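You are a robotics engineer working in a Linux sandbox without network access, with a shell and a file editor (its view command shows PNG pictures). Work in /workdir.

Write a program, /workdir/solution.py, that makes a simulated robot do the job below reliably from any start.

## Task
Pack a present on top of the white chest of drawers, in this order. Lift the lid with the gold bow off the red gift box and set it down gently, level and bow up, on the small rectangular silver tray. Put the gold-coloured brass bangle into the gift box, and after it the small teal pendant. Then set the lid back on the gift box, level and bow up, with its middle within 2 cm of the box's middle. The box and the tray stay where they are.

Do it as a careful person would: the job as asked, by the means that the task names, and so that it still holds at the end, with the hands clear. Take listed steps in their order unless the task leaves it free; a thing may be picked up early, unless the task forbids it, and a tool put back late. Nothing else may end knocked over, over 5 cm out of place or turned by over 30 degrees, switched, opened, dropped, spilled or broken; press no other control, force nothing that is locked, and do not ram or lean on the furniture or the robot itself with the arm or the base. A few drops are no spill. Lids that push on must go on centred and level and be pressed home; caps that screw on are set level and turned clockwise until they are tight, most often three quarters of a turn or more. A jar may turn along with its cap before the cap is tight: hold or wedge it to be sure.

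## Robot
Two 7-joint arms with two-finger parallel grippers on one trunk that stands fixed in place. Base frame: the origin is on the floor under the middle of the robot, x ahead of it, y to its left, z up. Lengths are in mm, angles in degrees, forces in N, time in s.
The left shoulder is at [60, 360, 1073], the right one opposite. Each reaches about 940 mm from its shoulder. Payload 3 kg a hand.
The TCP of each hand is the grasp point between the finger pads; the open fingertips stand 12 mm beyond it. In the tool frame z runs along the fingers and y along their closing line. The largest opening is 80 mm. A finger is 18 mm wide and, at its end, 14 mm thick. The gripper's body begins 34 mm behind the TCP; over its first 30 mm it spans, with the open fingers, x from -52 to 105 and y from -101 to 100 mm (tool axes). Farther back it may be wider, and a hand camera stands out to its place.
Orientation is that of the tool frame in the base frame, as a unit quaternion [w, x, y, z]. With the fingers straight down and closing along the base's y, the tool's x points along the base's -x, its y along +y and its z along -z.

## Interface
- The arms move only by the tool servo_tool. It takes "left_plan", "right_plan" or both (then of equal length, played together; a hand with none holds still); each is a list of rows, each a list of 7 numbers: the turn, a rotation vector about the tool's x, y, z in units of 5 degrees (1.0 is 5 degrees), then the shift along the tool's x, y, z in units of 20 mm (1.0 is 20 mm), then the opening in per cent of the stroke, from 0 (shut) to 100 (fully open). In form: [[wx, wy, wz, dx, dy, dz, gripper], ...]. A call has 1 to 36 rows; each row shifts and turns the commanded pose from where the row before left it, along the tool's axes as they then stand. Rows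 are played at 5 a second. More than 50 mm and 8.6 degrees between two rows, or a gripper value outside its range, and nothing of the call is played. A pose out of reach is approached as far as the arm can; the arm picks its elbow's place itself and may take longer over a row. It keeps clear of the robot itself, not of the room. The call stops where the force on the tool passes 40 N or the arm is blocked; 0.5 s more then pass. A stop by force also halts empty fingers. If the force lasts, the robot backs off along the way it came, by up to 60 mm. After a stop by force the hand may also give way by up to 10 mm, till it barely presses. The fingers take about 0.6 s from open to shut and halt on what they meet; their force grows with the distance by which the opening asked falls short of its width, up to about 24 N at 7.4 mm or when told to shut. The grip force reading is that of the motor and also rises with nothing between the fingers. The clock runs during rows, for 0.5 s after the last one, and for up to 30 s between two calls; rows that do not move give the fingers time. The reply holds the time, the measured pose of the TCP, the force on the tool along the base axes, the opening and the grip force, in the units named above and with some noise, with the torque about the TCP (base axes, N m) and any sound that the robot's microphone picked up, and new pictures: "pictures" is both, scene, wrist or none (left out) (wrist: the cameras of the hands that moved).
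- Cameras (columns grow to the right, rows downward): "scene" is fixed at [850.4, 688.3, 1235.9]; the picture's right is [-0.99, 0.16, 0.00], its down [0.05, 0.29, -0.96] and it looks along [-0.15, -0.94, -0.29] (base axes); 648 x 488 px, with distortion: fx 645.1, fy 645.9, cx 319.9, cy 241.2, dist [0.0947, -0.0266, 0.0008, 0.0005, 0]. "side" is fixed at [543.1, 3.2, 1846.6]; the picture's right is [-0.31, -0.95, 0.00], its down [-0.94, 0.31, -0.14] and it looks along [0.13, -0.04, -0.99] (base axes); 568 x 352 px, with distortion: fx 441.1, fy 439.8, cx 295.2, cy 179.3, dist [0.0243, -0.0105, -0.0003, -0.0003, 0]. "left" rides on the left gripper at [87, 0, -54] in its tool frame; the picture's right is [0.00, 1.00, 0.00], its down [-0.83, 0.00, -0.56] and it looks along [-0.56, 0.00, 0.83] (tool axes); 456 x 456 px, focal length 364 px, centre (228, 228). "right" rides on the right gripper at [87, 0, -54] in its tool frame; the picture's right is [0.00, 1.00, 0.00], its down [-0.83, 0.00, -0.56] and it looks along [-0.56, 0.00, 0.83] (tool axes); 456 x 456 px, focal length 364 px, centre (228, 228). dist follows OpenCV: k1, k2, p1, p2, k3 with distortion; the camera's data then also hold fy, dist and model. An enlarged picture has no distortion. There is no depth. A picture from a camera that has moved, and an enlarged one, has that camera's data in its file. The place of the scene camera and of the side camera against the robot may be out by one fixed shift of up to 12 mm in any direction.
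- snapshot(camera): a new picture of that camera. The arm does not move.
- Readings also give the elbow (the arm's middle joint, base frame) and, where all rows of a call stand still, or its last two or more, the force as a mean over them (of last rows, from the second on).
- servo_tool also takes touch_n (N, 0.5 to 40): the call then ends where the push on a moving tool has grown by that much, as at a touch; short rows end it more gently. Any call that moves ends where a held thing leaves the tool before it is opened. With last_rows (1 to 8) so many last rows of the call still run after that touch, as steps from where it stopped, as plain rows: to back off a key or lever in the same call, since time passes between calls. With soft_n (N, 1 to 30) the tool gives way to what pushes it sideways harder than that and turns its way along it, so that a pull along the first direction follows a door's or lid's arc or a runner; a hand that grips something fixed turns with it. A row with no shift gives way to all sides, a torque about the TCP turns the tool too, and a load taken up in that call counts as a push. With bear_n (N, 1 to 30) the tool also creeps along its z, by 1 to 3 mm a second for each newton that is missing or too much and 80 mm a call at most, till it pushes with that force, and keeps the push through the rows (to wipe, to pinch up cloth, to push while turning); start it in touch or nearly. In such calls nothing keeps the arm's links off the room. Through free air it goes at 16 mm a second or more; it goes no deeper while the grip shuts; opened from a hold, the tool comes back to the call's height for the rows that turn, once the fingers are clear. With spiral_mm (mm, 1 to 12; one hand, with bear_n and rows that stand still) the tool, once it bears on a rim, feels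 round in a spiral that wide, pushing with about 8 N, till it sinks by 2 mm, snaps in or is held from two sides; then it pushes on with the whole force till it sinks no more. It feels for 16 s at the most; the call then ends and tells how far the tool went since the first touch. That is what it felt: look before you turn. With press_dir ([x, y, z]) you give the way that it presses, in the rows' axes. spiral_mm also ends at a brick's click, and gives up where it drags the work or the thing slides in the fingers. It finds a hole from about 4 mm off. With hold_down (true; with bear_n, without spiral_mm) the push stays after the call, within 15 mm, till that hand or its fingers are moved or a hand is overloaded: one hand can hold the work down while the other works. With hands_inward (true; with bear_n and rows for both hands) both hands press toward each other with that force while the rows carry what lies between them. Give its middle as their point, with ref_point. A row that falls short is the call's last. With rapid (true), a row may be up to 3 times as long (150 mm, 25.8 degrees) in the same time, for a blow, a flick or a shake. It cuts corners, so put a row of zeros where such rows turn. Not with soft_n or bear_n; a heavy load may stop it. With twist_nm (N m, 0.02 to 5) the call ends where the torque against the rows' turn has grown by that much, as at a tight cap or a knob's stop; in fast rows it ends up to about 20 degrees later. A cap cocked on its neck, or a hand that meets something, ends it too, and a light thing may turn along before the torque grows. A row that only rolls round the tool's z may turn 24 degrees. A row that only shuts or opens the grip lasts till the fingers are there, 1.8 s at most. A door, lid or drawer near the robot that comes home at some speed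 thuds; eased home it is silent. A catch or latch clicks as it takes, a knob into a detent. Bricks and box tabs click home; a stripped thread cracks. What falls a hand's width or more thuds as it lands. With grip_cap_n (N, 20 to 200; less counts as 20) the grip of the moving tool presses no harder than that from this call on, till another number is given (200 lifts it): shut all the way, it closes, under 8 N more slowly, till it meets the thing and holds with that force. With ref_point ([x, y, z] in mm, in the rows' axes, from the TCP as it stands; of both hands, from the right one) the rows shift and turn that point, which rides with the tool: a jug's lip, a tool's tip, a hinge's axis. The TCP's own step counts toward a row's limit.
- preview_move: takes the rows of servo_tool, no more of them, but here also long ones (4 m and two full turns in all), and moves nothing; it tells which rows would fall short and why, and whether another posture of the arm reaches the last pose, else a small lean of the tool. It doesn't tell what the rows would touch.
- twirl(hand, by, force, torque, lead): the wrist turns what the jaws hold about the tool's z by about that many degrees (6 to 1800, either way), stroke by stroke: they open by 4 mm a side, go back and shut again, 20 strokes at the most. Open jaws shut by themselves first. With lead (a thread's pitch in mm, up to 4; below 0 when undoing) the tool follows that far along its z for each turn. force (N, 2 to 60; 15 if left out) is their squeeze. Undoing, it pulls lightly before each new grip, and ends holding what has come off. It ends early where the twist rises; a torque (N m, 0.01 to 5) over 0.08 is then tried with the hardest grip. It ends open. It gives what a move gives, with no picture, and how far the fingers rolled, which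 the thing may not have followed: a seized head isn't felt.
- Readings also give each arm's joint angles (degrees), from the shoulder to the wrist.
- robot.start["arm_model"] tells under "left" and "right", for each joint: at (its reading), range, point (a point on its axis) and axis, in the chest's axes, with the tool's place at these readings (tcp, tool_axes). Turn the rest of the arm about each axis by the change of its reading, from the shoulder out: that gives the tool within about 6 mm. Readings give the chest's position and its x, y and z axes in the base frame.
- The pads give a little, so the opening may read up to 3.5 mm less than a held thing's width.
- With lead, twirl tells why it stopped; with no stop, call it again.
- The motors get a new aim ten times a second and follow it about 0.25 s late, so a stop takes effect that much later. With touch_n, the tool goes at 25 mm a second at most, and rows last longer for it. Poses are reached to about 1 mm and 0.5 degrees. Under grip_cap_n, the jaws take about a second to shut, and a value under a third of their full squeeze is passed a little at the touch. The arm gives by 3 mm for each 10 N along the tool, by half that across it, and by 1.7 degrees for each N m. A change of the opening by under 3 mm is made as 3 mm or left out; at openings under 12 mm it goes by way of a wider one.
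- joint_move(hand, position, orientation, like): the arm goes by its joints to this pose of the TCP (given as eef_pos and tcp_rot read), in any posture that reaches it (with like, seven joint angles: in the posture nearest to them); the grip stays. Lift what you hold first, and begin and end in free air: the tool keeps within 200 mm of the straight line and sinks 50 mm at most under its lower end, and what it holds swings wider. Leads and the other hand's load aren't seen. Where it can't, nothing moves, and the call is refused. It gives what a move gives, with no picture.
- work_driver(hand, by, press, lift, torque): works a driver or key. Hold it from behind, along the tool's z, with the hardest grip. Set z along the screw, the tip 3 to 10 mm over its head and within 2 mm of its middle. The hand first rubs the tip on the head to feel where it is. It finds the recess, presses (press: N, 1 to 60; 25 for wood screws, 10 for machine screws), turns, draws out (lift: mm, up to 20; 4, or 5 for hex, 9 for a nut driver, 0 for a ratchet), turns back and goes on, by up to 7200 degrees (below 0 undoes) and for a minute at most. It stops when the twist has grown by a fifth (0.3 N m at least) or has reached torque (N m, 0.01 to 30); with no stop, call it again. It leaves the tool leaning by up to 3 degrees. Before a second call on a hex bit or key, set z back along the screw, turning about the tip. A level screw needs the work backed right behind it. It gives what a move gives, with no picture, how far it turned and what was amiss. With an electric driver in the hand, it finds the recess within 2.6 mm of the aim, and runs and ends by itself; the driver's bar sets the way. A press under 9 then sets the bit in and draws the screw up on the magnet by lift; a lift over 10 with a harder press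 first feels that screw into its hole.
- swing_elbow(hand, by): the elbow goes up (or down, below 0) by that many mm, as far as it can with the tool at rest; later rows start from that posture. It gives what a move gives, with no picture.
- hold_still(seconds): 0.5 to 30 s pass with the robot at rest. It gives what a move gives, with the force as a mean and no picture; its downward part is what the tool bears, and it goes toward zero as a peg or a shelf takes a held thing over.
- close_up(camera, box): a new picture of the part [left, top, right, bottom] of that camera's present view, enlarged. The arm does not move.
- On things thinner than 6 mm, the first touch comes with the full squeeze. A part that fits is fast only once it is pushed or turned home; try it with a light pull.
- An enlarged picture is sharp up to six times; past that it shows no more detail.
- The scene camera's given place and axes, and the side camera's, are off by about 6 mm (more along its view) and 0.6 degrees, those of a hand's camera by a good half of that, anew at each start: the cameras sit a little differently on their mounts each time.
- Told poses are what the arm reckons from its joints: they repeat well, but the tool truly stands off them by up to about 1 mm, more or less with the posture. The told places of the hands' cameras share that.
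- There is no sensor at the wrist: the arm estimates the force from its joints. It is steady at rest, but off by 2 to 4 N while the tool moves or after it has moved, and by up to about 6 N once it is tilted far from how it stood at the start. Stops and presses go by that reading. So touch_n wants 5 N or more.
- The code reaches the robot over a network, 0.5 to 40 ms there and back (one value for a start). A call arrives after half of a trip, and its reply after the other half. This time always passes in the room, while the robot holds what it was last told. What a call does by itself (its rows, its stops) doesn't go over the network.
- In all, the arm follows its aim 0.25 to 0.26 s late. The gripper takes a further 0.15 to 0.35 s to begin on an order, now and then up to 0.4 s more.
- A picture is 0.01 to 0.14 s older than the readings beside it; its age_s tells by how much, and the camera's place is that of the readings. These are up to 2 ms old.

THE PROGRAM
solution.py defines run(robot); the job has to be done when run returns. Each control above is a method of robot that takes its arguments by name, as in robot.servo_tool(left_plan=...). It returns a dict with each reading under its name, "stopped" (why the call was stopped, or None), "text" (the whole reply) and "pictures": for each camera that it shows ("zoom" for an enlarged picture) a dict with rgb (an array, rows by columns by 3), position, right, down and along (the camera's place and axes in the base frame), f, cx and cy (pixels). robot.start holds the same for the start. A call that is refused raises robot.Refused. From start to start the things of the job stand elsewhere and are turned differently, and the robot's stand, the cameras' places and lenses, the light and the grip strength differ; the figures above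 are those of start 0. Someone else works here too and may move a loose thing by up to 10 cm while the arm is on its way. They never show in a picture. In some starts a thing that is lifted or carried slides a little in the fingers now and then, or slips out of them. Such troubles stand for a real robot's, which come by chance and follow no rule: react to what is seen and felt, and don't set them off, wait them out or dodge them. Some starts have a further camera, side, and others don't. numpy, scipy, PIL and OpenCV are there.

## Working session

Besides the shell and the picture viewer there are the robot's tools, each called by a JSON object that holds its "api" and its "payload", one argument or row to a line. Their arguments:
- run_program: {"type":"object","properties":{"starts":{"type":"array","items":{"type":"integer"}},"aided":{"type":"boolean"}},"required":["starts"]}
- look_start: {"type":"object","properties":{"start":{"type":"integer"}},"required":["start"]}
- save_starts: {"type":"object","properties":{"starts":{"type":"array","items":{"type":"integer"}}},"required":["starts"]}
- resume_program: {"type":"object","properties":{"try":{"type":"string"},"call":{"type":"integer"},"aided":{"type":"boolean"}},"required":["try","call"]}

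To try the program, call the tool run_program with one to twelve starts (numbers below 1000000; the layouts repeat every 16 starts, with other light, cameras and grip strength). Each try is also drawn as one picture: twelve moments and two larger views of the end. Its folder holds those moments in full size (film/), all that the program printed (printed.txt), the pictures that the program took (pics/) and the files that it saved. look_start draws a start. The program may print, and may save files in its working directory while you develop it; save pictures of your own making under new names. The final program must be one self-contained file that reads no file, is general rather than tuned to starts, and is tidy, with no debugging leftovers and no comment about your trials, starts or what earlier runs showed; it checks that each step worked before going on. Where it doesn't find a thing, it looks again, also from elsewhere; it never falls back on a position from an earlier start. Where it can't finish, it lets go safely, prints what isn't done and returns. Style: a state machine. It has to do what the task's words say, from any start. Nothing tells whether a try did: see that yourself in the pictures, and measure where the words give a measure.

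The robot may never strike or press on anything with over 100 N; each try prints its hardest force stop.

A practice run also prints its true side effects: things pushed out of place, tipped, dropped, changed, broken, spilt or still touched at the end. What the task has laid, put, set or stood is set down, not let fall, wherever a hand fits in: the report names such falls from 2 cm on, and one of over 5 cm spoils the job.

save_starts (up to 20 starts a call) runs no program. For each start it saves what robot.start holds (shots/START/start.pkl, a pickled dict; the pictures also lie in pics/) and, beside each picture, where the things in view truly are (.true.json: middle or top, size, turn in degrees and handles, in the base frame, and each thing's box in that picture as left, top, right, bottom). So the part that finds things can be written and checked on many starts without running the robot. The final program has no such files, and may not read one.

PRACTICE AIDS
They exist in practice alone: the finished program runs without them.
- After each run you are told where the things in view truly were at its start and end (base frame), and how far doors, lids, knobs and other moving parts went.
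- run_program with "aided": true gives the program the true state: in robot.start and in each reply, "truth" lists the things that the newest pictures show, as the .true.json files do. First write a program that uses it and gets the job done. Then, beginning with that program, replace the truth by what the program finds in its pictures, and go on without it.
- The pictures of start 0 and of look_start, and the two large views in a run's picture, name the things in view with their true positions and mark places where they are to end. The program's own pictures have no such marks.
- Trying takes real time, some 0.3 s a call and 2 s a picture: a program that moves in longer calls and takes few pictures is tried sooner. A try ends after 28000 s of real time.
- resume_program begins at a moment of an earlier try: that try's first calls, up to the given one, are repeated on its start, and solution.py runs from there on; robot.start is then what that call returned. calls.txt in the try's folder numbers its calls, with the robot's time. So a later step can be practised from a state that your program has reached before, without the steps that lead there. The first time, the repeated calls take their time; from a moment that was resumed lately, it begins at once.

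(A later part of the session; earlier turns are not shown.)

```bash
cd /workdir && ls && cat src/a_head.py && cat src/c_arm.py
```

```text
dump.py
grid.py
lib0.py
mont.py
pics
probe1.py
probe2.py
probe3.py
probe4.py
runs
shots
solution.py
src
start0
t1.py
t2.py
t3.py
t4.py
v
"""Pack a present: lid onto the tray, bangle and pendant into the gift box, lid back on.

Lengths are in mm and angles in degrees, in the base frame unless noted. The hands work with
their cameras on the far side, leaning forward: that reaches under the wall cabinet and lets
the cameras look straight down.
"""
from collections import namedtuple
from itertools import product

import cv2
import numpy as np
from scipy import ndimage
from scipy.spatial import cKDTree
from scipy.spatial.transform import Rotation

HANDS = ("left", "right")
SIDE = {"left": 1.0, "right": -1.0}
UP = np.array([0.0, 0.0, 1.0])

# The furniture.
TOP = 860.0
TOP_DEPTH = 470.0
WALL_BEHIND_FRONT = 478.0
CABINET_BEHIND_FRONT = 312.0
CABINET_UNDERSIDE = TOP + 245.0

# The things. Each has its origin in the middle of its underside.
LID_HALF, LID_HEIGHT, LID_ROUND = 44.5, 29.0, 4.0
KNOT_TOP, LOOP_TURN = 52.0, 7.0
LID_SEAT = 6.0
BOX_HALF, BOX_INSIDE, BOX_HEIGHT, BOX_FLOOR = 40.5, 39.0, 32.0, 4.0
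TRAY_HALF, TRAY_HEIGHT = (65.0, 45.0), 9.0
RING_OUTSIDE, RING_INSIDE, RING_HEIGHT = 34.0, 31.5, 16.0
DISC_RADIUS, DISC_HEIGHT, EYE_REACH = 13.0, 5.5, 21.0

# The gripper, in its own frame.
STROKE = 80.0
FINGER_HALF, FINGER_TIP, FINGER_THICK = 9.0, 12.0, 14.0
PAD_THICK, PAD_BACK = 8.7, -6.0


# ---------------------------------------------------------------- poses

def turn(vector):
    """The rotation matrix of a rotation vector."""
    return cv2.Rodrigues(np.radians(np.asarray(vector, float)))[0]


def turn_of(matrix):
    """The rotation vector of a rotation matrix."""
    return Rotation.from_matrix(matrix).as_rotvec(degrees=True)


def wrap(angle, period=360.0):
    return (angle + period / 2) % period - period / 2


def toward(heading):
    return np.array([np.cos(np.radians(heading)), np.sin(np.radians(heading)), 0.0])


def heading_of(vector):
    return float(np.degrees(np.arctan2(vector[1], vector[0])))


def apart(a, b):
    """The level distance between two points."""
    return float(np.hypot(a[0] - b[0], a[1] - b[1]))


class Pose:
    """A place p and axes R (as columns)."""

    def __init__(self, p, R=np.eye(3)):
        self.p, self.R = np.asarray(p, float), R

    def __matmul__(self, other):
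        return Pose(self(other.p), self.R @ other.R)

    def __call__(self, points):
        return np.asarray(points) @ self.R.T + self.p

    def inverse(self):
        return Pose(-self.R.T @ self.p, self.R.T)

    def moved(self, shift):
        return Pose(self.p + shift, self.R)

    def at_height(self, z):
        return Pose([self.p[0], self.p[1], z], self.R)

    def steps_to(self, goal, shift, angle):
        """Evenly spaced poses on the straight way to goal, the last being goal."""
        way, twist = goal.p - self.p, turn_of(self.R.T @ goal.R)
        n = int(np.ceil(max(np.linalg.norm(way) / shift, np.linalg.norm(twist) / angle, 1)))
        return [Pose(self.p + way * k / n, self.R @ turn(twist * k / n)) for k in range(1, n + 1)]

    @property
    def yaw(self):
        return heading_of(self.R[:, 1]) - 90.0

    @property
    def tilt(self):
        return float(np.degrees(np.arccos(np.clip(self.R[2, 2], -1, 1))))

    def __repr__(self):
        return "[%.1f, %.1f, %.1f] yaw %.1f tilt %.1f" % (*self.p, wrap(self.yaw), self.tilt)


def level(x, y, z, yaw=0.0):
    return Pose([x, y, z], turn(UP * yaw))


def leaning(heading, lean):
    """Tool axes with the fingers leaning toward heading and the camera on the far side."""
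    return turn(UP * heading) @ turn([0, -lean, 0]) @ np.diag([1.0, -1.0, -1.0])


def corners(xs, ys, zs):
    return np.array(list(product(xs, ys, zs)), float)


def circle(radius, z, n=48):
    a = np.linspace(0, 2 * np.pi, n, endpoint=False)
    return np.stack([radius * np.cos(a), radius * np.sin(a), np.full(n, z)], 1)


# ---------------------------------------------------------------- the arms' shape and reach

def beads(a, b, radius, spacing):
    """Spheres (x, y, z, radius) along a line."""
    a, b = np.array([*a, radius], float), np.array([*b, radius], float)
    return np.linspace(a, b, int(np.linalg.norm(a - b) / spacing) + 2)


def hand_spheres():
    """The gripper's body, the block and the camera beside it, and the flange."""
    parts = [beads((x, -92, z), (x, 92, z), 10, 9)
             for x, z in ((-10, -44), (10, -44), (-16, -62), (16, -62), (-20, -82), (20, -82))]
    parts += [beads((x, -25, z), (x, 25, z), 3, 6) for x in (-49, -35) for z in (-47, -64, -81)]
    parts += [beads((0, -70, -100), (0, 70, -100), 33, 20), beads((0, 0, -120), (0, 0, -160), 46, 20),
              beads((0, -62, -128), (0, 62, -128), 38, 20), beads((30, 0, -94), (85, 0, -72), 8, 9),
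              beads((92, -5, -66), (92, 5, -66), 20, 10)]
    return np.vstack(parts)


def finger_spheres(opening):
    profile = [(2, 10), (12, 10), (12, -5), (24, -23), (24, -34)]
    one = np.vstack([beads((x, a[0], a[1]), (x, b[0], b[1]), 2, 4)
                     for a, b in zip(profile, profile[1:]) for x in (-7.5, 7.5)])
    one[:, 1] += opening / 2
    return np.vstack([one, one * [1, -1, 1, 1]])


HAND_SPHERES = hand_spheres()


class Arm:
    """One arm's kinematics, from the model that the robot gives of itself."""

    def __init__(self, hand, start):
        model = start["arm_model"][hand]
        chest = Pose(start["chest position"], np.array(start["chest axes"], float).T)
        self.hand = hand
        self.zero = np.array(model["at"], float)
        self.low, self.high = np.array(model["range"], float).T
        self.points = chest(np.array(model["point"], float))
        self.axes = np.array(model["axis"], float) @ chest.R.T
        self.axes /= np.linalg.norm(self.axes, axis=1, keepdims=True)
        self.tool = chest @ Pose(model["tcp"], Rotation.from_matrix(
            np.array(model["tool_axes"], float).T).as_matrix())
        self.shoulder = self.points[0]
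        self.forearm, self.wrist = self._link_spheres()

    def _link_spheres(self):
        """Forearm and wrist at the model's own joint angles. The forearm bows to the inner side."""
        centre, back = self.points[5], -self.tool.R[:, 2]
        along = self.axes[4] * np.sign(self.axes[4] @ (centre - self.points[3]))
        inner = np.cross(along, back)
        inner *= SIDE[self.hand] / np.linalg.norm(inner)
        forearm = np.vstack([
            beads(centre + 45 * inner, centre + 62 * inner, 52, 20),
            beads(centre + 90 * inner - 30 * along, centre + 85 * inner - 130 * along, 36, 25),
            beads(centre + 55 * inner - 170 * along, centre + 25 * inner - 205 * along, 45, 25),
            beads(centre - 230 * along, centre - 330 * along, 58, 35)])
        top = self.points[6] + back * ((centre - self.points[6]) @ back)
        wrist = np.vstack([beads(centre - 15 * inner, centre + 20 * inner, 50, 20),
                           beads(centre - 12 * inner, top - 12 * inner, 48, 25),
                           beads(top - 40 * back, top + 50 * back, 48, 25)])
        return forearm, wrist

    def links(self, q):
        """How each link has moved from where the model has it."""
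        moves, move = [], Pose(np.zeros(3))
        for point, axis, angle in zip(self.points, self.axes, q - self.zero):
            R = turn(axis * angle)
            move = move @ Pose(point - R @ point, R)
            moves.append(move)
        return moves

    def solve(self, q, goal, rounds=12):
        """The joint angles nearest to q that put the tool at goal, or None."""
        q = np.array(q, float)
        for _ in range(rounds):
            moves = self.links(q)
            tool = moves[-1] @ self.tool
            twist = cv2.Rodrigues(goal.R @ tool.R.T)[0].ravel()
            error = np.concatenate([goal.p - tool.p, 300 * twist])
            if np.linalg.norm(error) < 0.5:
                return q if self.slack(q) > 0 else None
            axes = np.array([m.R @ a for m, a in zip(moves, self.axes)])
            points = np.array([m(p) for m, p in zip(moves, self.points)])
            J = np.vstack([np.cross(axes, tool.p - points).T, 300 * axes.T])
            step = np.degrees(J.T @ np.linalg.solve(J @ J.T + 20 * np.eye(6), error))
            q += step * min(1.0, 25 / np.abs(step).max())
        return None

    def slack(self, q):
        """How far the nearest joint is from its end, the stretched elbow counting as one."""
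        return min(np.min(q - self.low) - 8, np.min(self.high - q) - 8, q[3] - 36)

    def posture(self, goal):
        """Joint angles for goal with the elbow up, or None."""
        bearing = -SIDE[self.hand] * heading_of(goal.p - self.shoulder)
        return self.solve([bearing, 40, 0, 85, 0, 30, -175], goal, 25)

    def spheres(self, q):
        moves = self.links(q)
        return np.vstack([placed(moves[4], self.forearm), placed(moves[5], self.wrist)])


def placed(pose, spheres):
    return np.column_stack([pose(spheres[:, :3]), spheres[:, 3]])
```

```bash
cd /workdir && cat src/b_see.py
```

```text
# ---------------------------------------------------------------- pictures

CELL = 2.0
PLAN_X, PLAN_Y = np.arange(460.0, 1140.0, CELL), np.arange(-640.0, 640.0, CELL)
MOUNT = Pose([87.0, 0.0, -54.0], np.array([[0, 1, 0], [-0.8271, 0, -0.5621], [-0.5621, 0, 0.8271]]).T)


def ramp(values, low, high):
    return np.clip((values - low) / (high - low), 0, 1).astype(np.float32)


def sample(image, uv):
    """The image's values at the pixels uv, which have the shape (rows, columns, 2)."""
    return cv2.remap(image, uv.astype(np.float32), None, cv2.INTER_LINEAR, borderMode=cv2.BORDER_CONSTANT)


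class View:
    """A hand camera's picture. Each colour has a mask from 0 to 1 and a shade that is linear in light."""

    def __init__(self, picture, tool, opening):
        self.tool, self.opening = tool, opening
        self.f, self.centre = picture["f"], np.array([picture["cx"], picture["cy"]]) - 0.5
        rgb = cv2.GaussianBlur(np.asarray(picture["rgb"], np.float32), (0, 0), 0.7)
        r, g, b = cv2.split(rgb / self._white(rgb))
        high, low = np.maximum(np.maximum(r, g), b), np.minimum(np.minimum(r, g), b)
        self.light = (r + g + b) / 3
        red = ramp((r - np.maximum(g, b)) / (r + 0.05), 0.25, 0.55)
        gold = ramp((np.minimum(r, g) - b) / (g + 0.05), 0.12, 0.42)
        teal = ramp((g - r - np.maximum(b - 1.25 * g, 0)) / (g + 0.05), 0.12, 0.4)
        dark = 1 - ramp(self.light, 0.3, 0.6)
        self.mask = {"red": red, "gold": gold, "teal": teal, "dark": dark,
                     "rim": ramp((r - g) / (r + 0.05), 0.05, 0.45) * (1 - gold),
                     "wrap": ramp((r - b) / (r + 0.05), 0.2, 0.55), "jewel": np.maximum(gold, teal),
                     "thing": np.maximum(ramp((high - low) / (high + 0.05), 0.15, 0.35),
                                         1 - ramp(self.light, 0.3, 0.5))}
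        self.shade = {"rim": r - g, "gold": r - b, "wrap": r - b, "jewel": high - low, "dark": -self.light}
        self.aim(MOUNT)

    @staticmethod
    def _white(rgb):
        """The colour of the white top: the usual colour of the light, nearly grey pixels."""
        pixels = rgb[::4, ::4].reshape(-1, 3)
        grey = pixels[pixels.min(1) >= 0.62 * pixels.max(1)]
        grey = grey if len(grey) > 200 else pixels
        light = grey.sum(1)
        return np.maximum(np.median(grey[light >= 0.6 * np.percentile(light, 90)], 0), 1)

    def aim(self, mount):
        """Sets the camera on this mount and marks the pixels that the fingers leave free."""
        self.camera = self.tool @ mount
        self.free = np.ones(self.light.shape, np.float32)
        inner = self.opening / 2
        tip = corners((-9.5, 9.5), (inner, inner + FINGER_THICK), (PAD_BACK, FINGER_TIP))
        root = np.vstack([corners((-10, 10), (inner + 8, inner + FINGER_THICK), (PAD_BACK,)),
                          corners((-12, 12), (inner + 10, inner + 27), (-22, -34))])
        for part, side in product((tip, root), (1, -1)):
            self.hide(self.tool(part * [1, side, 1]))

    def hide(self, points):
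        hull = cv2.convexHull(np.round(self.project(points)).astype(np.int32))
        cv2.fillConvexPoly(self.free, hull, 0)
        cv2.polylines(self.free, [hull], True, 0, 7)

    def project(self, points, camera=None):
        camera = camera or self.camera
        local = (points - camera.p) @ camera.R
        return self.centre + self.f * local[..., :2] / np.maximum(local[..., 2:], 1.0)

    def plan_to_picture(self, z):
        """The homography from (column, row) of the plan at height z to the picture."""
        lens = np.array([[self.f, 0, self.centre[0]], [0, self.f, self.centre[1]], [0, 0, 1]])
        origin = np.array([PLAN_X[0], PLAN_Y[0], z]) - self.camera.p
        return lens @ self.camera.R.T @ np.column_stack([[0, CELL, 0], [CELL, 0, 0], origin])

    def plan(self, image, z):
        """An image of this view as it lies on the level plane at height z: rows are x, columns y."""
        scale = CELL * self.f / max(self.camera.p[2] - z, 1.0)
        if scale > 2.2 and image.dtype == np.float32:
            image = cv2.GaussianBlur(image, (0, 0), min(0.35 * scale, 4.0))
        return cv2.warpPerspective(image, self.plan_to_picture(z), (len(PLAN_Y), len(PLAN_X)),
                                   flags=cv2.INTER_LINEAR | cv2.WARP_INVERSE_MAP)

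    def share(self, colour, points):
        """The colour's values at those of the points that are in sight."""
        uv = self.project(points)[None]
        return sample(self.mask[colour], uv)[sample(self.free, uv) > 0.9]


# ---------------------------------------------------------------- fitting outlines to edges

Edge = namedtuple("Edge", "points normals colour")


def outline(vertices, uv, colour, spacing=5.0, hole=False):
    """Points on the outline of a convex body whose vertices lie at uv, with normals away from colour."""
    ring = cv2.convexHull(uv.astype(np.float32), returnPoints=False).ravel()
    ring = np.append(ring, ring[0])
    sides = np.diff(uv[ring], axis=0)
    run = np.concatenate([[0], np.cumsum(np.linalg.norm(sides, axis=1))])
    at = np.linspace(0, run[-1], int(np.clip(run[-1] / spacing, 24, 160)), endpoint=False) + 1e-3
    k = np.searchsorted(run, at) - 1
    length = (run[k + 1] - run[k])[:, None]
    points = vertices[ring[k]] + (vertices[ring[k + 1]] - vertices[ring[k]]) * (at - run[k])[:, None] / length
    normals = sides[k, ::-1] * [1, -1] / length
    return Edge(points, -normals if hole else normals, colour)


def find_edges(view, colour, uv, normals, reach):
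    """How far along each normal the colour ends, and whether it clearly does."""
    t = np.arange(-reach - 3, reach + 3.1, 0.5)
    line = uv[:, None] + t[:, None] * normals[:, None]
    mask, shade = sample(view.mask[colour], line), sample(view.shade[colour], line)
    drop = (mask[:, :-6] - mask[:, 6:]) * (sample(view.free, line)[:, 3:-3] > 0.9)
    best = 3 + np.argmax((drop * np.exp(-0.5 * (t[3:-3] / (reach + 1)) ** 2))[:, 3:-3], 1)
    rows = np.arange(len(uv))[:, None]
    near = best[:, None] + 3 + np.arange(-4, 5)
    slope = np.maximum(shade[rows, near - 1] - shade[rows, near + 1], 1e-4) ** 2
    return (slope * t[near]).sum(1) / slope.sum(1), drop[rows[:, 0], best] > 0.22


def nudged(pose, step):
    return Pose(pose.p + step[:3], turn(step[3:]) @ pose.R)


def fit_pose(pose, views, edges_of, project, spread, reaches):
    """Moves pose until its edges lie on those in the views; spread tells how far it is likely to be off.

    Gives the pose, the share of the edge points in sight that agree with it, and the share in sight.
    """
    first, spread = pose, np.array(spread, float)
    agreed = in_sight = 0.0
    for reach in reaches:
        rows, gaps, seen, most = [], [], 0, 0.0
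        for view in views:
            count = total = 0
            for edge in edges_of(view, pose):
                uv = project(view, pose, edge.points)
                free = sample(view.free, uv[None])[0] > 0.9
                total, count = total + len(uv), count + free.sum()
                if not free.any():
                    continue
                points, normals, uv = edge.points[free], edge.normals[free], uv[free]
                gap, clear = find_edges(view, edge.colour, uv, normals, reach)
                slopes = [((project(view, nudged(pose, 0.1 * unit), points) - uv) * normals).sum(1) / 0.1
                          for unit in np.eye(6)]
                rows.append(np.array(slopes).T[clear])
                gaps.append(gap[clear])
            seen, most = seen + count, max(most, count / max(total, 1))
        if sum(map(len, gaps)) < 12:
            return pose, 0.0, most
        J, gap = np.vstack(rows), np.concatenate(gaps)
        drift = np.concatenate([pose.p - first.p, turn_of(pose.R @ first.R.T)])
        step, scale = np.zeros(6), max(0.6, reach / 4)
        for _ in range(6):
            weight = 0.25 / scale ** 2 / (1 + ((gap - J @ step) / scale) ** 2)
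            step = np.linalg.solve(J.T @ (J * weight[:, None]) + np.diag(spread ** -2),
                                   J.T @ (weight * gap) - drift / spread ** 2)
        pose = nudged(pose, step)
        agreed, in_sight = float(np.sum(np.abs(gap - J @ step) < 1.5) / seen), most
    return pose, agreed, in_sight


def pad_edges(view, mount):
    """The outlines of both dark finger pads but for their grooved inner faces."""
    edges = []
    for side in (1, -1):
        inner = view.opening / 2
        pad = corners((-FINGER_HALF, FINGER_HALF), (side * inner, side * (inner + PAD_THICK)),
                      (PAD_BACK, FINGER_TIP))
        edge = outline(pad, view.project(pad, mount), "dark", 3.0)
        keep = np.abs(edge.points[:, 1]) > inner + 2
        edges.append(Edge(edge.points[keep], edge.normals[keep], "dark"))
    return edges


def calibrate(views):
    """Finds where a hand's camera truly sits from the finger pads in its pictures."""
    def contrast(mount, edges):
        total = 0.0
        for view, edge in edges:
            uv = view.project(edge.points, mount)
            sides = sample(view.mask["dark"], np.stack([uv - 3 * edge.normals, uv + 3 * edge.normals]))
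            total += np.sum(sides[0] - sides[1])
        return total

    for view in views:
        view.free[:] = 1
    edges = [(view, edge) for view in views for edge in pad_edges(view, MOUNT)]
    shifts = np.arange(-9, 9.1, 1.5)
    rough = max((MOUNT.moved(MOUNT.R @ shift) for shift in product(shifts, shifts, shifts[::2])),
                key=lambda mount: contrast(mount, edges))
    mount, agreed, _ = fit_pose(rough, views, pad_edges, lambda view, m, points: view.project(points, m),
                                (4, 4, 4, 0.1, 0.1, 0.1), (6, 4, 3, 2))
    mount = mount if agreed > 0.3 else MOUNT
    for view in views:
        view.aim(mount)
    return mount


# ---------------------------------------------------------------- the things' looks

def rounded_square(half, radius, z):
    arc = circle(radius, z, 16)
    centres = [(1, 1), (-1, 1), (-1, -1), (1, -1)]
    return np.vstack([arc[np.arange(4 * k, 4 * k + 5) % 16] + np.array([*centre, 0]) * (half - radius)
                      for k, centre in enumerate(centres)])


LID_SHAPE = np.vstack([rounded_square(LID_HALF, LID_ROUND, 0.0)] + [
    rounded_square(LID_HALF - 3 * (1 - np.cos(a)), LID_ROUND, LID_HEIGHT - 3 * (1 - np.sin(a)))
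    for a in np.radians([0, 30, 60, 90])])
LID_FACE = corners(np.linspace(-36, 36, 9), np.linspace(-36, 36, 9), (LID_HEIGHT,))
LOOP_RIMS = np.array([(along * x, y, z) for along in (1, -1) for y in (-7, 7) for x, z in
                      ((24, 50.5), (29, 51), (34, 50), (39, 47.5), (43, 44))]) @ turn(UP * LOOP_TURN).T
BOX_SHAPE = np.vstack([rounded_square(BOX_HALF, 2.0, z) for z in (0.0, BOX_HEIGHT - 0.5)])
BOX_MOUTH = rounded_square(BOX_INSIDE, 1.0, BOX_HEIGHT)
RING_SHAPE = np.vstack([circle(RING_OUTSIDE - 1.4 * u * u, RING_HEIGHT * (1 + u) / 2)
                        for u in (-1, -0.5, 0, 0.5, 1)])
DISC_SHAPE = np.vstack([circle(DISC_RADIUS, z, 32) for z in (0.0, DISC_HEIGHT)])


def lid_edges(view, pose):
    return [outline(LID_SHAPE, view.project(pose(LID_SHAPE)), "wrap")]


def box_edges(view, pose):
    return [outline(BOX_SHAPE, view.project(pose(BOX_SHAPE)), "rim"),
            outline(BOX_MOUTH, view.project(pose(BOX_MOUTH)), "rim", hole=True)]


def bangle_edges(view, pose):
    """The outer outline, and the hole: what the two inner rims leave open of each other."""
    edges = [outline(RING_SHAPE, view.project(pose(RING_SHAPE)), "gold", 4.0)]
    rims = [circle(RING_INSIDE, z) for z in (0.0, RING_HEIGHT)]
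    for rim, other in (rims, rims[::-1]):
        edge = outline(rim, view.project(pose(rim)), "gold", 4.0, hole=True)
        window = view.project(pose(other)).astype(np.float32)
        keep = np.array([cv2.pointPolygonTest(window, tuple(map(float, uv)), False) > 0
                         for uv in view.project(pose(edge.points))])
        if keep.any():
            edges.append(Edge(edge.points[keep], edge.normals[keep], "gold"))
    return edges


def pendant_edges(view, pose):
    return [outline(DISC_SHAPE, view.project(pose(DISC_SHAPE)), "jewel", 3.0)]


def band(inner, outer):
    """A ring-shaped kernel for the plan."""
    r = np.arange(-int(outer / CELL), int(outer / CELL) + 1) * CELL
    radius = np.hypot(*np.meshgrid(r, r))
    return ((radius >= inner) & (radius <= outer)).astype(np.float32)


# cues: (colour, kernel, weight) that add up to a rough score on the plan, seen at height `face`
# over the thing's origin; rests: the heights over the top at which it is looked for.
Looks = namedtuple("Looks", "edges cues least face rests yaws")
LOOKS = {
    "lid": Looks(lid_edges, [("red", band(20, 44), 1.0), ("gold", band(0, 12), 0.4)], 0.6,
                 LID_HEIGHT, (LID_SEAT, 28.0), (0, 22, 45, 67)),
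    "box": Looks(box_edges, [("rim", band(38, 54), 4.0), ("red", band(0, 32), -4.0)], 0.25,
                 BOX_HEIGHT - 4, (0.0,), (0, 15, 30, 45, 60, 75)),
    "bangle": Looks(bangle_edges, [("gold", band(29, 36), 1.5), ("gold", band(0, 22), -1.0),
                                   ("gold", band(42, 48), -1.0)], 0.3,
                    RING_HEIGHT / 2, (0.0, 14.0, 30.0), (0,)),
    "pendant": Looks(pendant_edges, [("jewel", band(0, 11), 0.7), ("teal", band(0, 9), 0.5),
                                     ("thing", band(22, 27), -0.4)], 0.55,
                     DISC_HEIGHT, (0.0, 30.0), (0,)),
}
LOOSE, LYING = (10, 10, 10, 8, 8, 15), (10, 10, 0.05, 0.02, 0.02, 15)


def fit_thing(name, pose, views, spread=LOOSE, reaches=(12, 8, 5, 3, 2, 2)):
    return fit_pose(pose, views, LOOKS[name].edges, lambda view, at, points: view.project(at(points)),
                    spread, reaches)


def colour_share(views, colour, points):
    values = np.concatenate([view.share(colour, points) for view in views])
    return float(values.mean()) if len(values) else 0.0


def mean_under(image, free, kernel):
    """The mean of image under the kernel where enough of that is in sight."""
    kernel = kernel / kernel.sum()
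    seen = cv2.filter2D(free, -1, kernel, borderType=cv2.BORDER_CONSTANT)
    return cv2.filter2D(image * free, -1, kernel, borderType=cv2.BORDER_CONSTANT) / np.maximum(seen, 0.6)


def guesses(name, views, allowed):
    """Rough places of a thing, best first."""
    looks, found = LOOKS[name], []
    for view, rest in product(views, looks.rests):
        z = TOP + rest + looks.face
        free = view.plan(view.free, z)
        score = allowed * sum(weight * mean_under(view.plan(view.mask[colour], z), free, kernel)
                              for colour, kernel, weight in looks.cues)
        for _ in range(2):
            i, j = np.unravel_index(np.argmax(score), score.shape)
            if score[i, j] > looks.least:
                found.append((score[i, j], np.array([PLAN_X[i], PLAN_Y[j], TOP + rest])))
            cv2.circle(score, (int(j), int(i)), 20, 0, -1)
    places = []
    for _, place in sorted(found, key=lambda item: -item[0]):
        if all(np.linalg.norm(place - other) > 12 for other in places):
            places.append(place)
    return places[:5]


def looks_right(name, pose, views):
    if not -12 < pose.p[2] - TOP < 60 or pose.tilt > 60:
        return False
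    if name == "lid":
        return colour_share(views, "wrap", pose(LID_FACE)) > 0.8
    if name == "box":
        return colour_share(views, "red", pose(circle(25, BOX_HEIGHT))) < 0.3
    if name == "pendant":
        return (colour_share(views, "teal", pose(circle(7, DISC_HEIGHT))) > 0.3
                or colour_share(views, "wrap", pose(circle(26, DISC_HEIGHT))) < 0.2)
    return True


def turned_to_fit(name, pose, views):
    """Turns the lid's x axis along its loops, and the pendant's toward its eye."""
    if name == "lid":
        turns, marks = (0, 90), LOOP_RIMS
    elif name == "pendant":
        turns, marks = range(0, 360, 6), circle(3.0, DISC_HEIGHT / 2, 12) + [EYE_REACH - 4, 0, 0]
    else:
        return pose
    return max((pose @ level(0, 0, 0, angle) for angle in turns),
               key=lambda option: colour_share(views, "gold", option(marks)))


def find_thing(name, views, allowed, rests, hint=None):
    """The pose of a thing in the views, or None. Near one of rests (heights), it is taken to lie level."""
    starts = [] if hint is None else [hint]
    starts += [level(*place, yaw) for place in guesses(name, views, allowed) for yaw in LOOKS[name].yaws]
    best, best_share = None, 0.45
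    for start in starts:
        pose, share, in_sight = fit_thing(name, start, views)
        rest = min(rests, key=lambda z: abs(z - pose.p[2]))
        flat, flat_share, _ = fit_thing(name, level(*pose.p[:2], rest, pose.yaw), views, LYING, (5, 3, 2, 2))
        if flat_share > share - 0.08:
            pose, share = flat, max(share, flat_share)
        if share > best_share and in_sight > 0.4 and looks_right(name, pose, views):
            best, best_share = pose, share
            if share > 0.75:
                break
    return best and turned_to_fit(name, best, views)


def find_tray(views, allowed):
    """The tray: a rounded rectangle of its size with a busy rim and no colour inside."""
    z = TOP + TRAY_HEIGHT - 2
    busy, colour, seen = np.zeros((3, len(PLAN_X), len(PLAN_Y)), np.float32)
    for view in views:
        flat = np.log(view.plan(view.light, z) + 0.1)
        free = cv2.erode(view.plan(view.free, z), np.ones((3, 3)))
        busy += free * ramp(np.hypot(cv2.Sobel(flat, -1, 1, 0), cv2.Sobel(flat, -1, 0, 1)), 0.15, 0.9)
        colour += free * np.maximum(view.plan(view.mask["wrap"], z), ramp(-flat, 0.95, 1.3))
        seen += free
    busy, colour, free = busy / np.maximum(seen, 1), colour / np.maximum(seen, 1), np.minimum(seen, 1)
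    r = np.arange(-44, 45) * CELL
    x, y = np.meshgrid(r, r, indexing="ij")
    best, best_score = None, 0.3
    for yaw in range(0, 180, 4):
        c, s, _ = toward(yaw)
        u, v = np.abs(c * x + s * y) - TRAY_HALF[0], np.abs(c * y - s * x) - TRAY_HALF[1]
        ends, sides, edge = (np.abs(u + 3) < 4) & (v < -6), (np.abs(v + 3) < 4) & (u < -6), np.maximum(u, v)
        score = allowed * (np.minimum(*(mean_under(busy, free, part.astype(np.float32)) for part in (ends, sides)))
                           - mean_under(busy, free, (np.abs(edge - 9) < 3).astype(np.float32))
                           - mean_under(colour, free, (edge < -14).astype(np.float32)))
        i, j = np.unravel_index(np.argmax(score), score.shape)
        if score[i, j] > best_score:
            best, best_score = level(PLAN_X[i], PLAN_Y[j], TOP, yaw), score[i, j]
    return best
```

```bash
cd /workdir && cat lib0.py probe4.py t3.py t4.py mont.py dump.py; nproc; free -g
```

```text
import numpy as np, cv2, pickle
from scipy.spatial.transform import Rotation as Rot
def q2R(q): return Rot.from_quat([q[1],q[2],q[3],q[0]]).as_matrix()
def R2q(R):
    q=Rot.from_matrix(R).as_quat(); return [float(q[3]),float(q[0]),float(q[1]),float(q[2])]
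DOWN=np.diag([-1.,1,-1])
def Rz(a): return Rot.from_euler('z',a,degrees=True).as_matrix()
def Ry(a): return Rot.from_euler('y',a,degrees=True).as_matrix()
def ori(head,tilt,spin): return Rz(head)@Ry(-tilt)@Rz(spin)@DOWN
class B:
    def __init__(s,robot):
        s.r=robot; s.last=robot.start; s.g={'left':100,'right':100}; s.n=0; s.log=[]
    def pose(s,h): return np.array(s.last[h+'_eef_pos'],float),q2R(s.last[h+'_tcp_rot'])
    def rows(s,p0,R0,p1,R1,g,step=40,turn=8):
        rv=Rot.from_matrix(R0.T@R1).as_rotvec(degrees=True)
        n=int(max(1,np.ceil(np.linalg.norm(p1-p0)/step),np.ceil(np.linalg.norm(rv)/turn)))
        out=[];R=R0
        for i in range(n):
            out.append([*(rv/n/5),*(R.T@(p1-p0)/n/20),g])
            R=R@Rot.from_rotvec(rv/n,degrees=True).as_matrix()
        return [[float(x) for x in r] for r in out]
    def go(s,h,p,R=None,g=None,step=40,turn=8,**kw):
        p0,R0=s.pose(h); R=R0 if R is None else R; p=np.array(p,float)
        if g is not None: s.g[h]=g
        rows=s.rows(p0,R0,p,R,s.g[h],step,turn)
        for i in range(0,len(rows),36):
            s.last=s.r.servo_tool(**{h+'_plan':rows[i:i+36]},**kw)
            if s.last['stopped']: break
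        s.show(h,p,R)
    def show(s,h,p=None,R=None):
        p1,R1=s.pose(h); L=s.last
        print(h,'t',L['time_s'],'at',p1,'' if p is None else ('err',(p1-p).round(1).tolist(),Rot.from_matrix(R1@R.T).as_rotvec(degrees=True).round(1).tolist()),'F',L[h+'_ft_force'],'op',L[h+'_opening'],L[h+'_grasp_force'],'q',L[h+'_joint angles'],'stop',L['stopped'])
    def grip(s,h,g,n=1,**kw):
        s.g[h]=g; s.last=s.r.servo_tool(**{h+'_plan':[[0,0,0,0,0,0,g]]*n},**kw); s.show(h)
    def snap(s,c):
        r=s.r.snapshot(camera=c); return r['pictures'][c]
    def zoom(s,c,box):
        r=s.r.close_up(camera=c,box=[int(b) for b in box]); return r['pictures']['zoom']
    def zoom_at(s,c,P,half_mm,pic=None):
        pic=pic or s.snap(c); d=np.array(P)-pic['position']; z=d@pic['along']
        u=pic['cx']+pic['f']*(d@pic['right'])/z; v=pic['cy']+pic['f']*(d@pic['down'])/z; h=pic['f']*half_mm/z
        H,W=pic['rgb'].shape[:2]
        return s.zoom(c,[max(0,u-h),max(0,v-h),min(W,u+h),min(H,v+h)])
def run(robot):
    b=B(robot); out=[robot.start]
    def both(goals,g):
        P={h:b.pose(h) for h in goals}
        n=1
        for h,(p,R) in goals.items():
            n=max(n,len(b.rows(*P[h],np.array(p,float),R,g)))
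        plan={}
        for h,(p,R) in goals.items():
            p=np.array(p,float)
            rv=np.linalg.norm(Rot.from_matrix(P[h][1].T@R).as_rotvec(degrees=True))
            plan[h+'_plan']=b.rows(*P[h],p,R,g,1e9,(rv+1e-9)/(n-0.01)) if rv>1 else b.rows(*P[h],p,R,g,np.linalg.norm(p-P[h][0])/(n-0.01),1e9)
        b.last=robot.servo_tool(**plan); b.g={'left':g,'right':g}
        if b.last['stopped']: print(b.last['stopped'])
    def snap(h):
        r=robot.snapshot(camera=h); out.append(r)
    both({'left':([600,260,1160],ori(0,0,-90)),'right':([600,-260,1160],ori(0,0,90))},40)
    both({'left':([620,260,1160],ori(0,10,180)),'right':([620,-260,1160],ori(0,10,180))},40)
    both({'left':([640,330,1150],ori(0,45,180)),'right':([640,-80,1150],ori(0,45,180))},40)
    snap('left');snap('right')
    both({'left':([640,80,1150],ori(0,45,180)),'right':([640,-350,1150],ori(0,45,180))},40)
    snap('left');snap('right')
    both({'left':([560,450,1130],ori(0,35,180)),'right':([640,-150,1050],ori(0,35,180))},40)
    T={t['name']:t for r in out for t in r['truth']}
    c=np.array(T['box lid']['centre'])
    b.go('right',[700,c[1],975],ori(0,35,180))
    b.go('right',[c[0]-30,c[1],965],ori(0,35,180))
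    snap('right')
    pickle.dump(out,open('data.pkl','wb'))
exec(open('src/a_head.py').read()+open('src/b_see.py').read())
import pickle,time,sys
from lib0 import q2R
from mont import mont
def mk(pic,op):
    cam=Pose(pic['position'],Rotation.from_matrix(np.array([pic['right'],pic['down'],pic['along']]).T).as_matrix())
    return View(pic,cam@Pose([86.5,0,-52.7],MOUNT.R).inverse(),op)
def draw(v,pic,edges,proj):
    im=cv2.resize(pic['rgb'][...,::-1],None,fx=2,fy=2,interpolation=cv2.INTER_CUBIC)
    for e in edges:
        for u in proj(e.points): cv2.circle(im,tuple(int(16*x) for x in 2*u+.5),12,(0,255,0),-1,cv2.LINE_AA,4)
    return im
if __name__=='__main__':
  ims=[]
  for s in [0,1,6,9]:
    D=pickle.load(open(f'runs/005_start{s}/data.pkl','rb'))
    T={t['name']:t for r in D for t in r['truth']}
    V={'left':[],'right':[]}
    for h in V: V[h].append(mk(D[0]['pictures'][h],80))
    for r in D[1:]:
        h=list(r['pictures'])[0]; V[h].append(mk(r['pictures'][h],32))
    for h in V:
        t0=time.time(); m=calibrate(V[h][:3]); 
        for v in V[h]: v.free[:]=1
        per=[fit_pose(m,[v],pad_edges,lambda view, m, points: view.project(points, m),(4,4,4,.1,.1,.1),(3,2,2)) for v in V[h]]
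        print(s,h,(m.p-MOUNT.p).round(1),turn_of(m.R@MOUNT.R.T).round(2),[((x[0].p-m.p).round(1).tolist(),round(x[1],2)) for x in per],round(time.time()-t0,1))
        for v in V[h]: v.aim(m)
    sv=V['left'][1:3]+V['right'][1:3]; al=np.ones((len(PLAN_X),len(PLAN_Y)),'f4'); al[PLAN_X<560]=0
    for n,tn,rests in [('lid','box lid',[866]),('bangle','brass bangle',[860]),('pendant','teal resin pendant',[860])]:
        t0=time.time(); p=find_thing(n,sv,al,rests); print('  ',n,p,T[tn]['centre'],T[tn]['yaw'],p and fit_thing(n,p,sv),round(time.time()-t0,1))
    t0=time.time(); print('   tray',find_tray(sv,al),T['silver tray']['top'],T['silver tray']['yaw'],round(time.time()-t0,1))
    v=V['right'][3]; p=find_thing('lid',[v],al,[866]); f=fit_thing('lid',p,[v]); print('   near',p,f)
    ims.append(draw(v,D[-1]['pictures']['right'],lid_edges(v,f[0]),lambda P:v.project(f[0](P))))
    for e in pad_edges(v,m):
        for u in v.project(e.points,m): cv2.circle(ims[-1],tuple(int(16*x) for x in 2*u+.5),12,(0,255,255),-1,cv2.LINE_AA,4)
  cv2.imwrite('v/a.png',mont([i[230:900,200:750] for i in ims[:2]],2))
exec(open('t3.py').read().split("if __name__")[0])
from scipy.optimize import minimize
par=[9,-6,8.7,6.]
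def pad_edges(view, mount):
    edges = []; hx,back,th,c=par
    for side in (1, -1):
        inner = view.opening / 2
        pad = np.array([(x,side*y,z) for x,z in [(hx,back),(-hx,back),(hx,12-c),(hx-c,12)] for y in (inner,inner+th)])
        edge = outline(pad, view.project(pad, mount), "dark", 3.0)
        keep = np.abs(edge.points[:, 1]) > inner + 2
        edges.append(Edge(edge.points[keep], edge.normals[keep], "dark"))
    return edges
sets=[]
for s in [0,1,6,9]:
    D=pickle.load(open(f'runs/005_start{s}/data.pkl','rb'))
    V={'left':[],'right':[]}
    for h in V: V[h].append(mk(D[0]['pictures'][h],80))
    for r in D[1:]:
        h=list(r['pictures'])[0]; V[h].append(mk(r['pictures'][h],32))
    for h in V:
        m=calibrate(V[h][:3])
        for v in V[h]: v.free[:]=1
        sets.append([V[h][:3],m])
pr=lambda view, m, points: view.project(points, m)
def cost(x,show=False):
    par[:]=x; tot=0
    for st in sets:
        m,a,_=fit_pose(st[1],st[0],pad_edges,pr,(4,4,4,.1,.1,.1),(5,3,2))
        for v in st[0]:
            for e in pad_edges(v,m):
                g,c=find_edges(v,'dark',v.project(e.points,m),e.normals,5)
                tot+=np.mean(np.where(c,np.log(1+(g/.7)**2),2))
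        if show: print((m.p-MOUNT.p).round(1),round(a,2)); st[1]=m
    return tot
for x0 in ([9,-6,8.7,5.],[9,-4,8.7,3]):
    r=minimize(cost,x0,method='Nelder-Mead',options=dict(initial_simplex=np.vstack([x0,x0+np.eye(4)*.8]),xatol=.03,fatol=.05,maxfev=150)); print(r.x,r.fun); cost(r.x,True)
import cv2,numpy as np,sys
def mont(ims,cols,w=None,h=None,labels=None):
    w=w or max(i.shape[1] for i in ims); h=h or max(i.shape[0] for i in ims)
    rows=(len(ims)+cols-1)//cols
    M=np.zeros((rows*h,cols*w,3),np.uint8)
    for k,i in enumerate(ims):
        s=min(w/i.shape[1],h/i.shape[0])
        if s!=1: i=cv2.resize(i,(int(i.shape[1]*s),int(i.shape[0]*s)),interpolation=cv2.INTER_AREA if s<1 else cv2.INTER_CUBIC)
        i=i.copy()
        if labels: cv2.putText(i,str(labels[k]),(4,16),0,0.5,(0,255,255),1)
        y,x=k//cols*h,k%cols*w
        M[y:y+i.shape[0],x:x+i.shape[1]]=i
    return M
if __name__=='__main__':
    out,cols=sys.argv[1],int(sys.argv[2]); fs=sys.argv[3:]
    cv2.imwrite(out,mont([cv2.imread(f) for f in fs],cols,labels=[f.replace('/pics','').replace('.png','')[-26:] for f in fs]))
import json,glob,pickle,sys
for s in map(int,sys.argv[1:]):
    st=pickle.load(open(f'shots/{s}/start.pkl','rb'))
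    T={}
    for f in glob.glob(f'shots/{s}/pics/*.true.json'):
        for t in json.load(open(f))['things']: T[t['name']]=t
    print('=====',s,list(st['pictures']),'L',st['left_eef_pos'],st['left_tcp_rot'],'R',st['right_eef_pos'],st['right_tcp_rot'],'chest',st['chest position'], st['chest axes'][0])
    print('   scene',st['pictures']['scene']['position'], 'side', st['pictures'].get('side',{}).get('position'))
    for n,t in T.items():
        if 'moves' in t and 'tare' in n: continue
        print('   ',n,t.get('centre',t.get('top')),t.get('size'),t.get('yaw'),t.get('foot_top_z'),t.get('handles',''))
2
               total        used        free      shared  buff/cache   available
Mem:               3           0           3           0           0           3
Swap:              0           0           0
```

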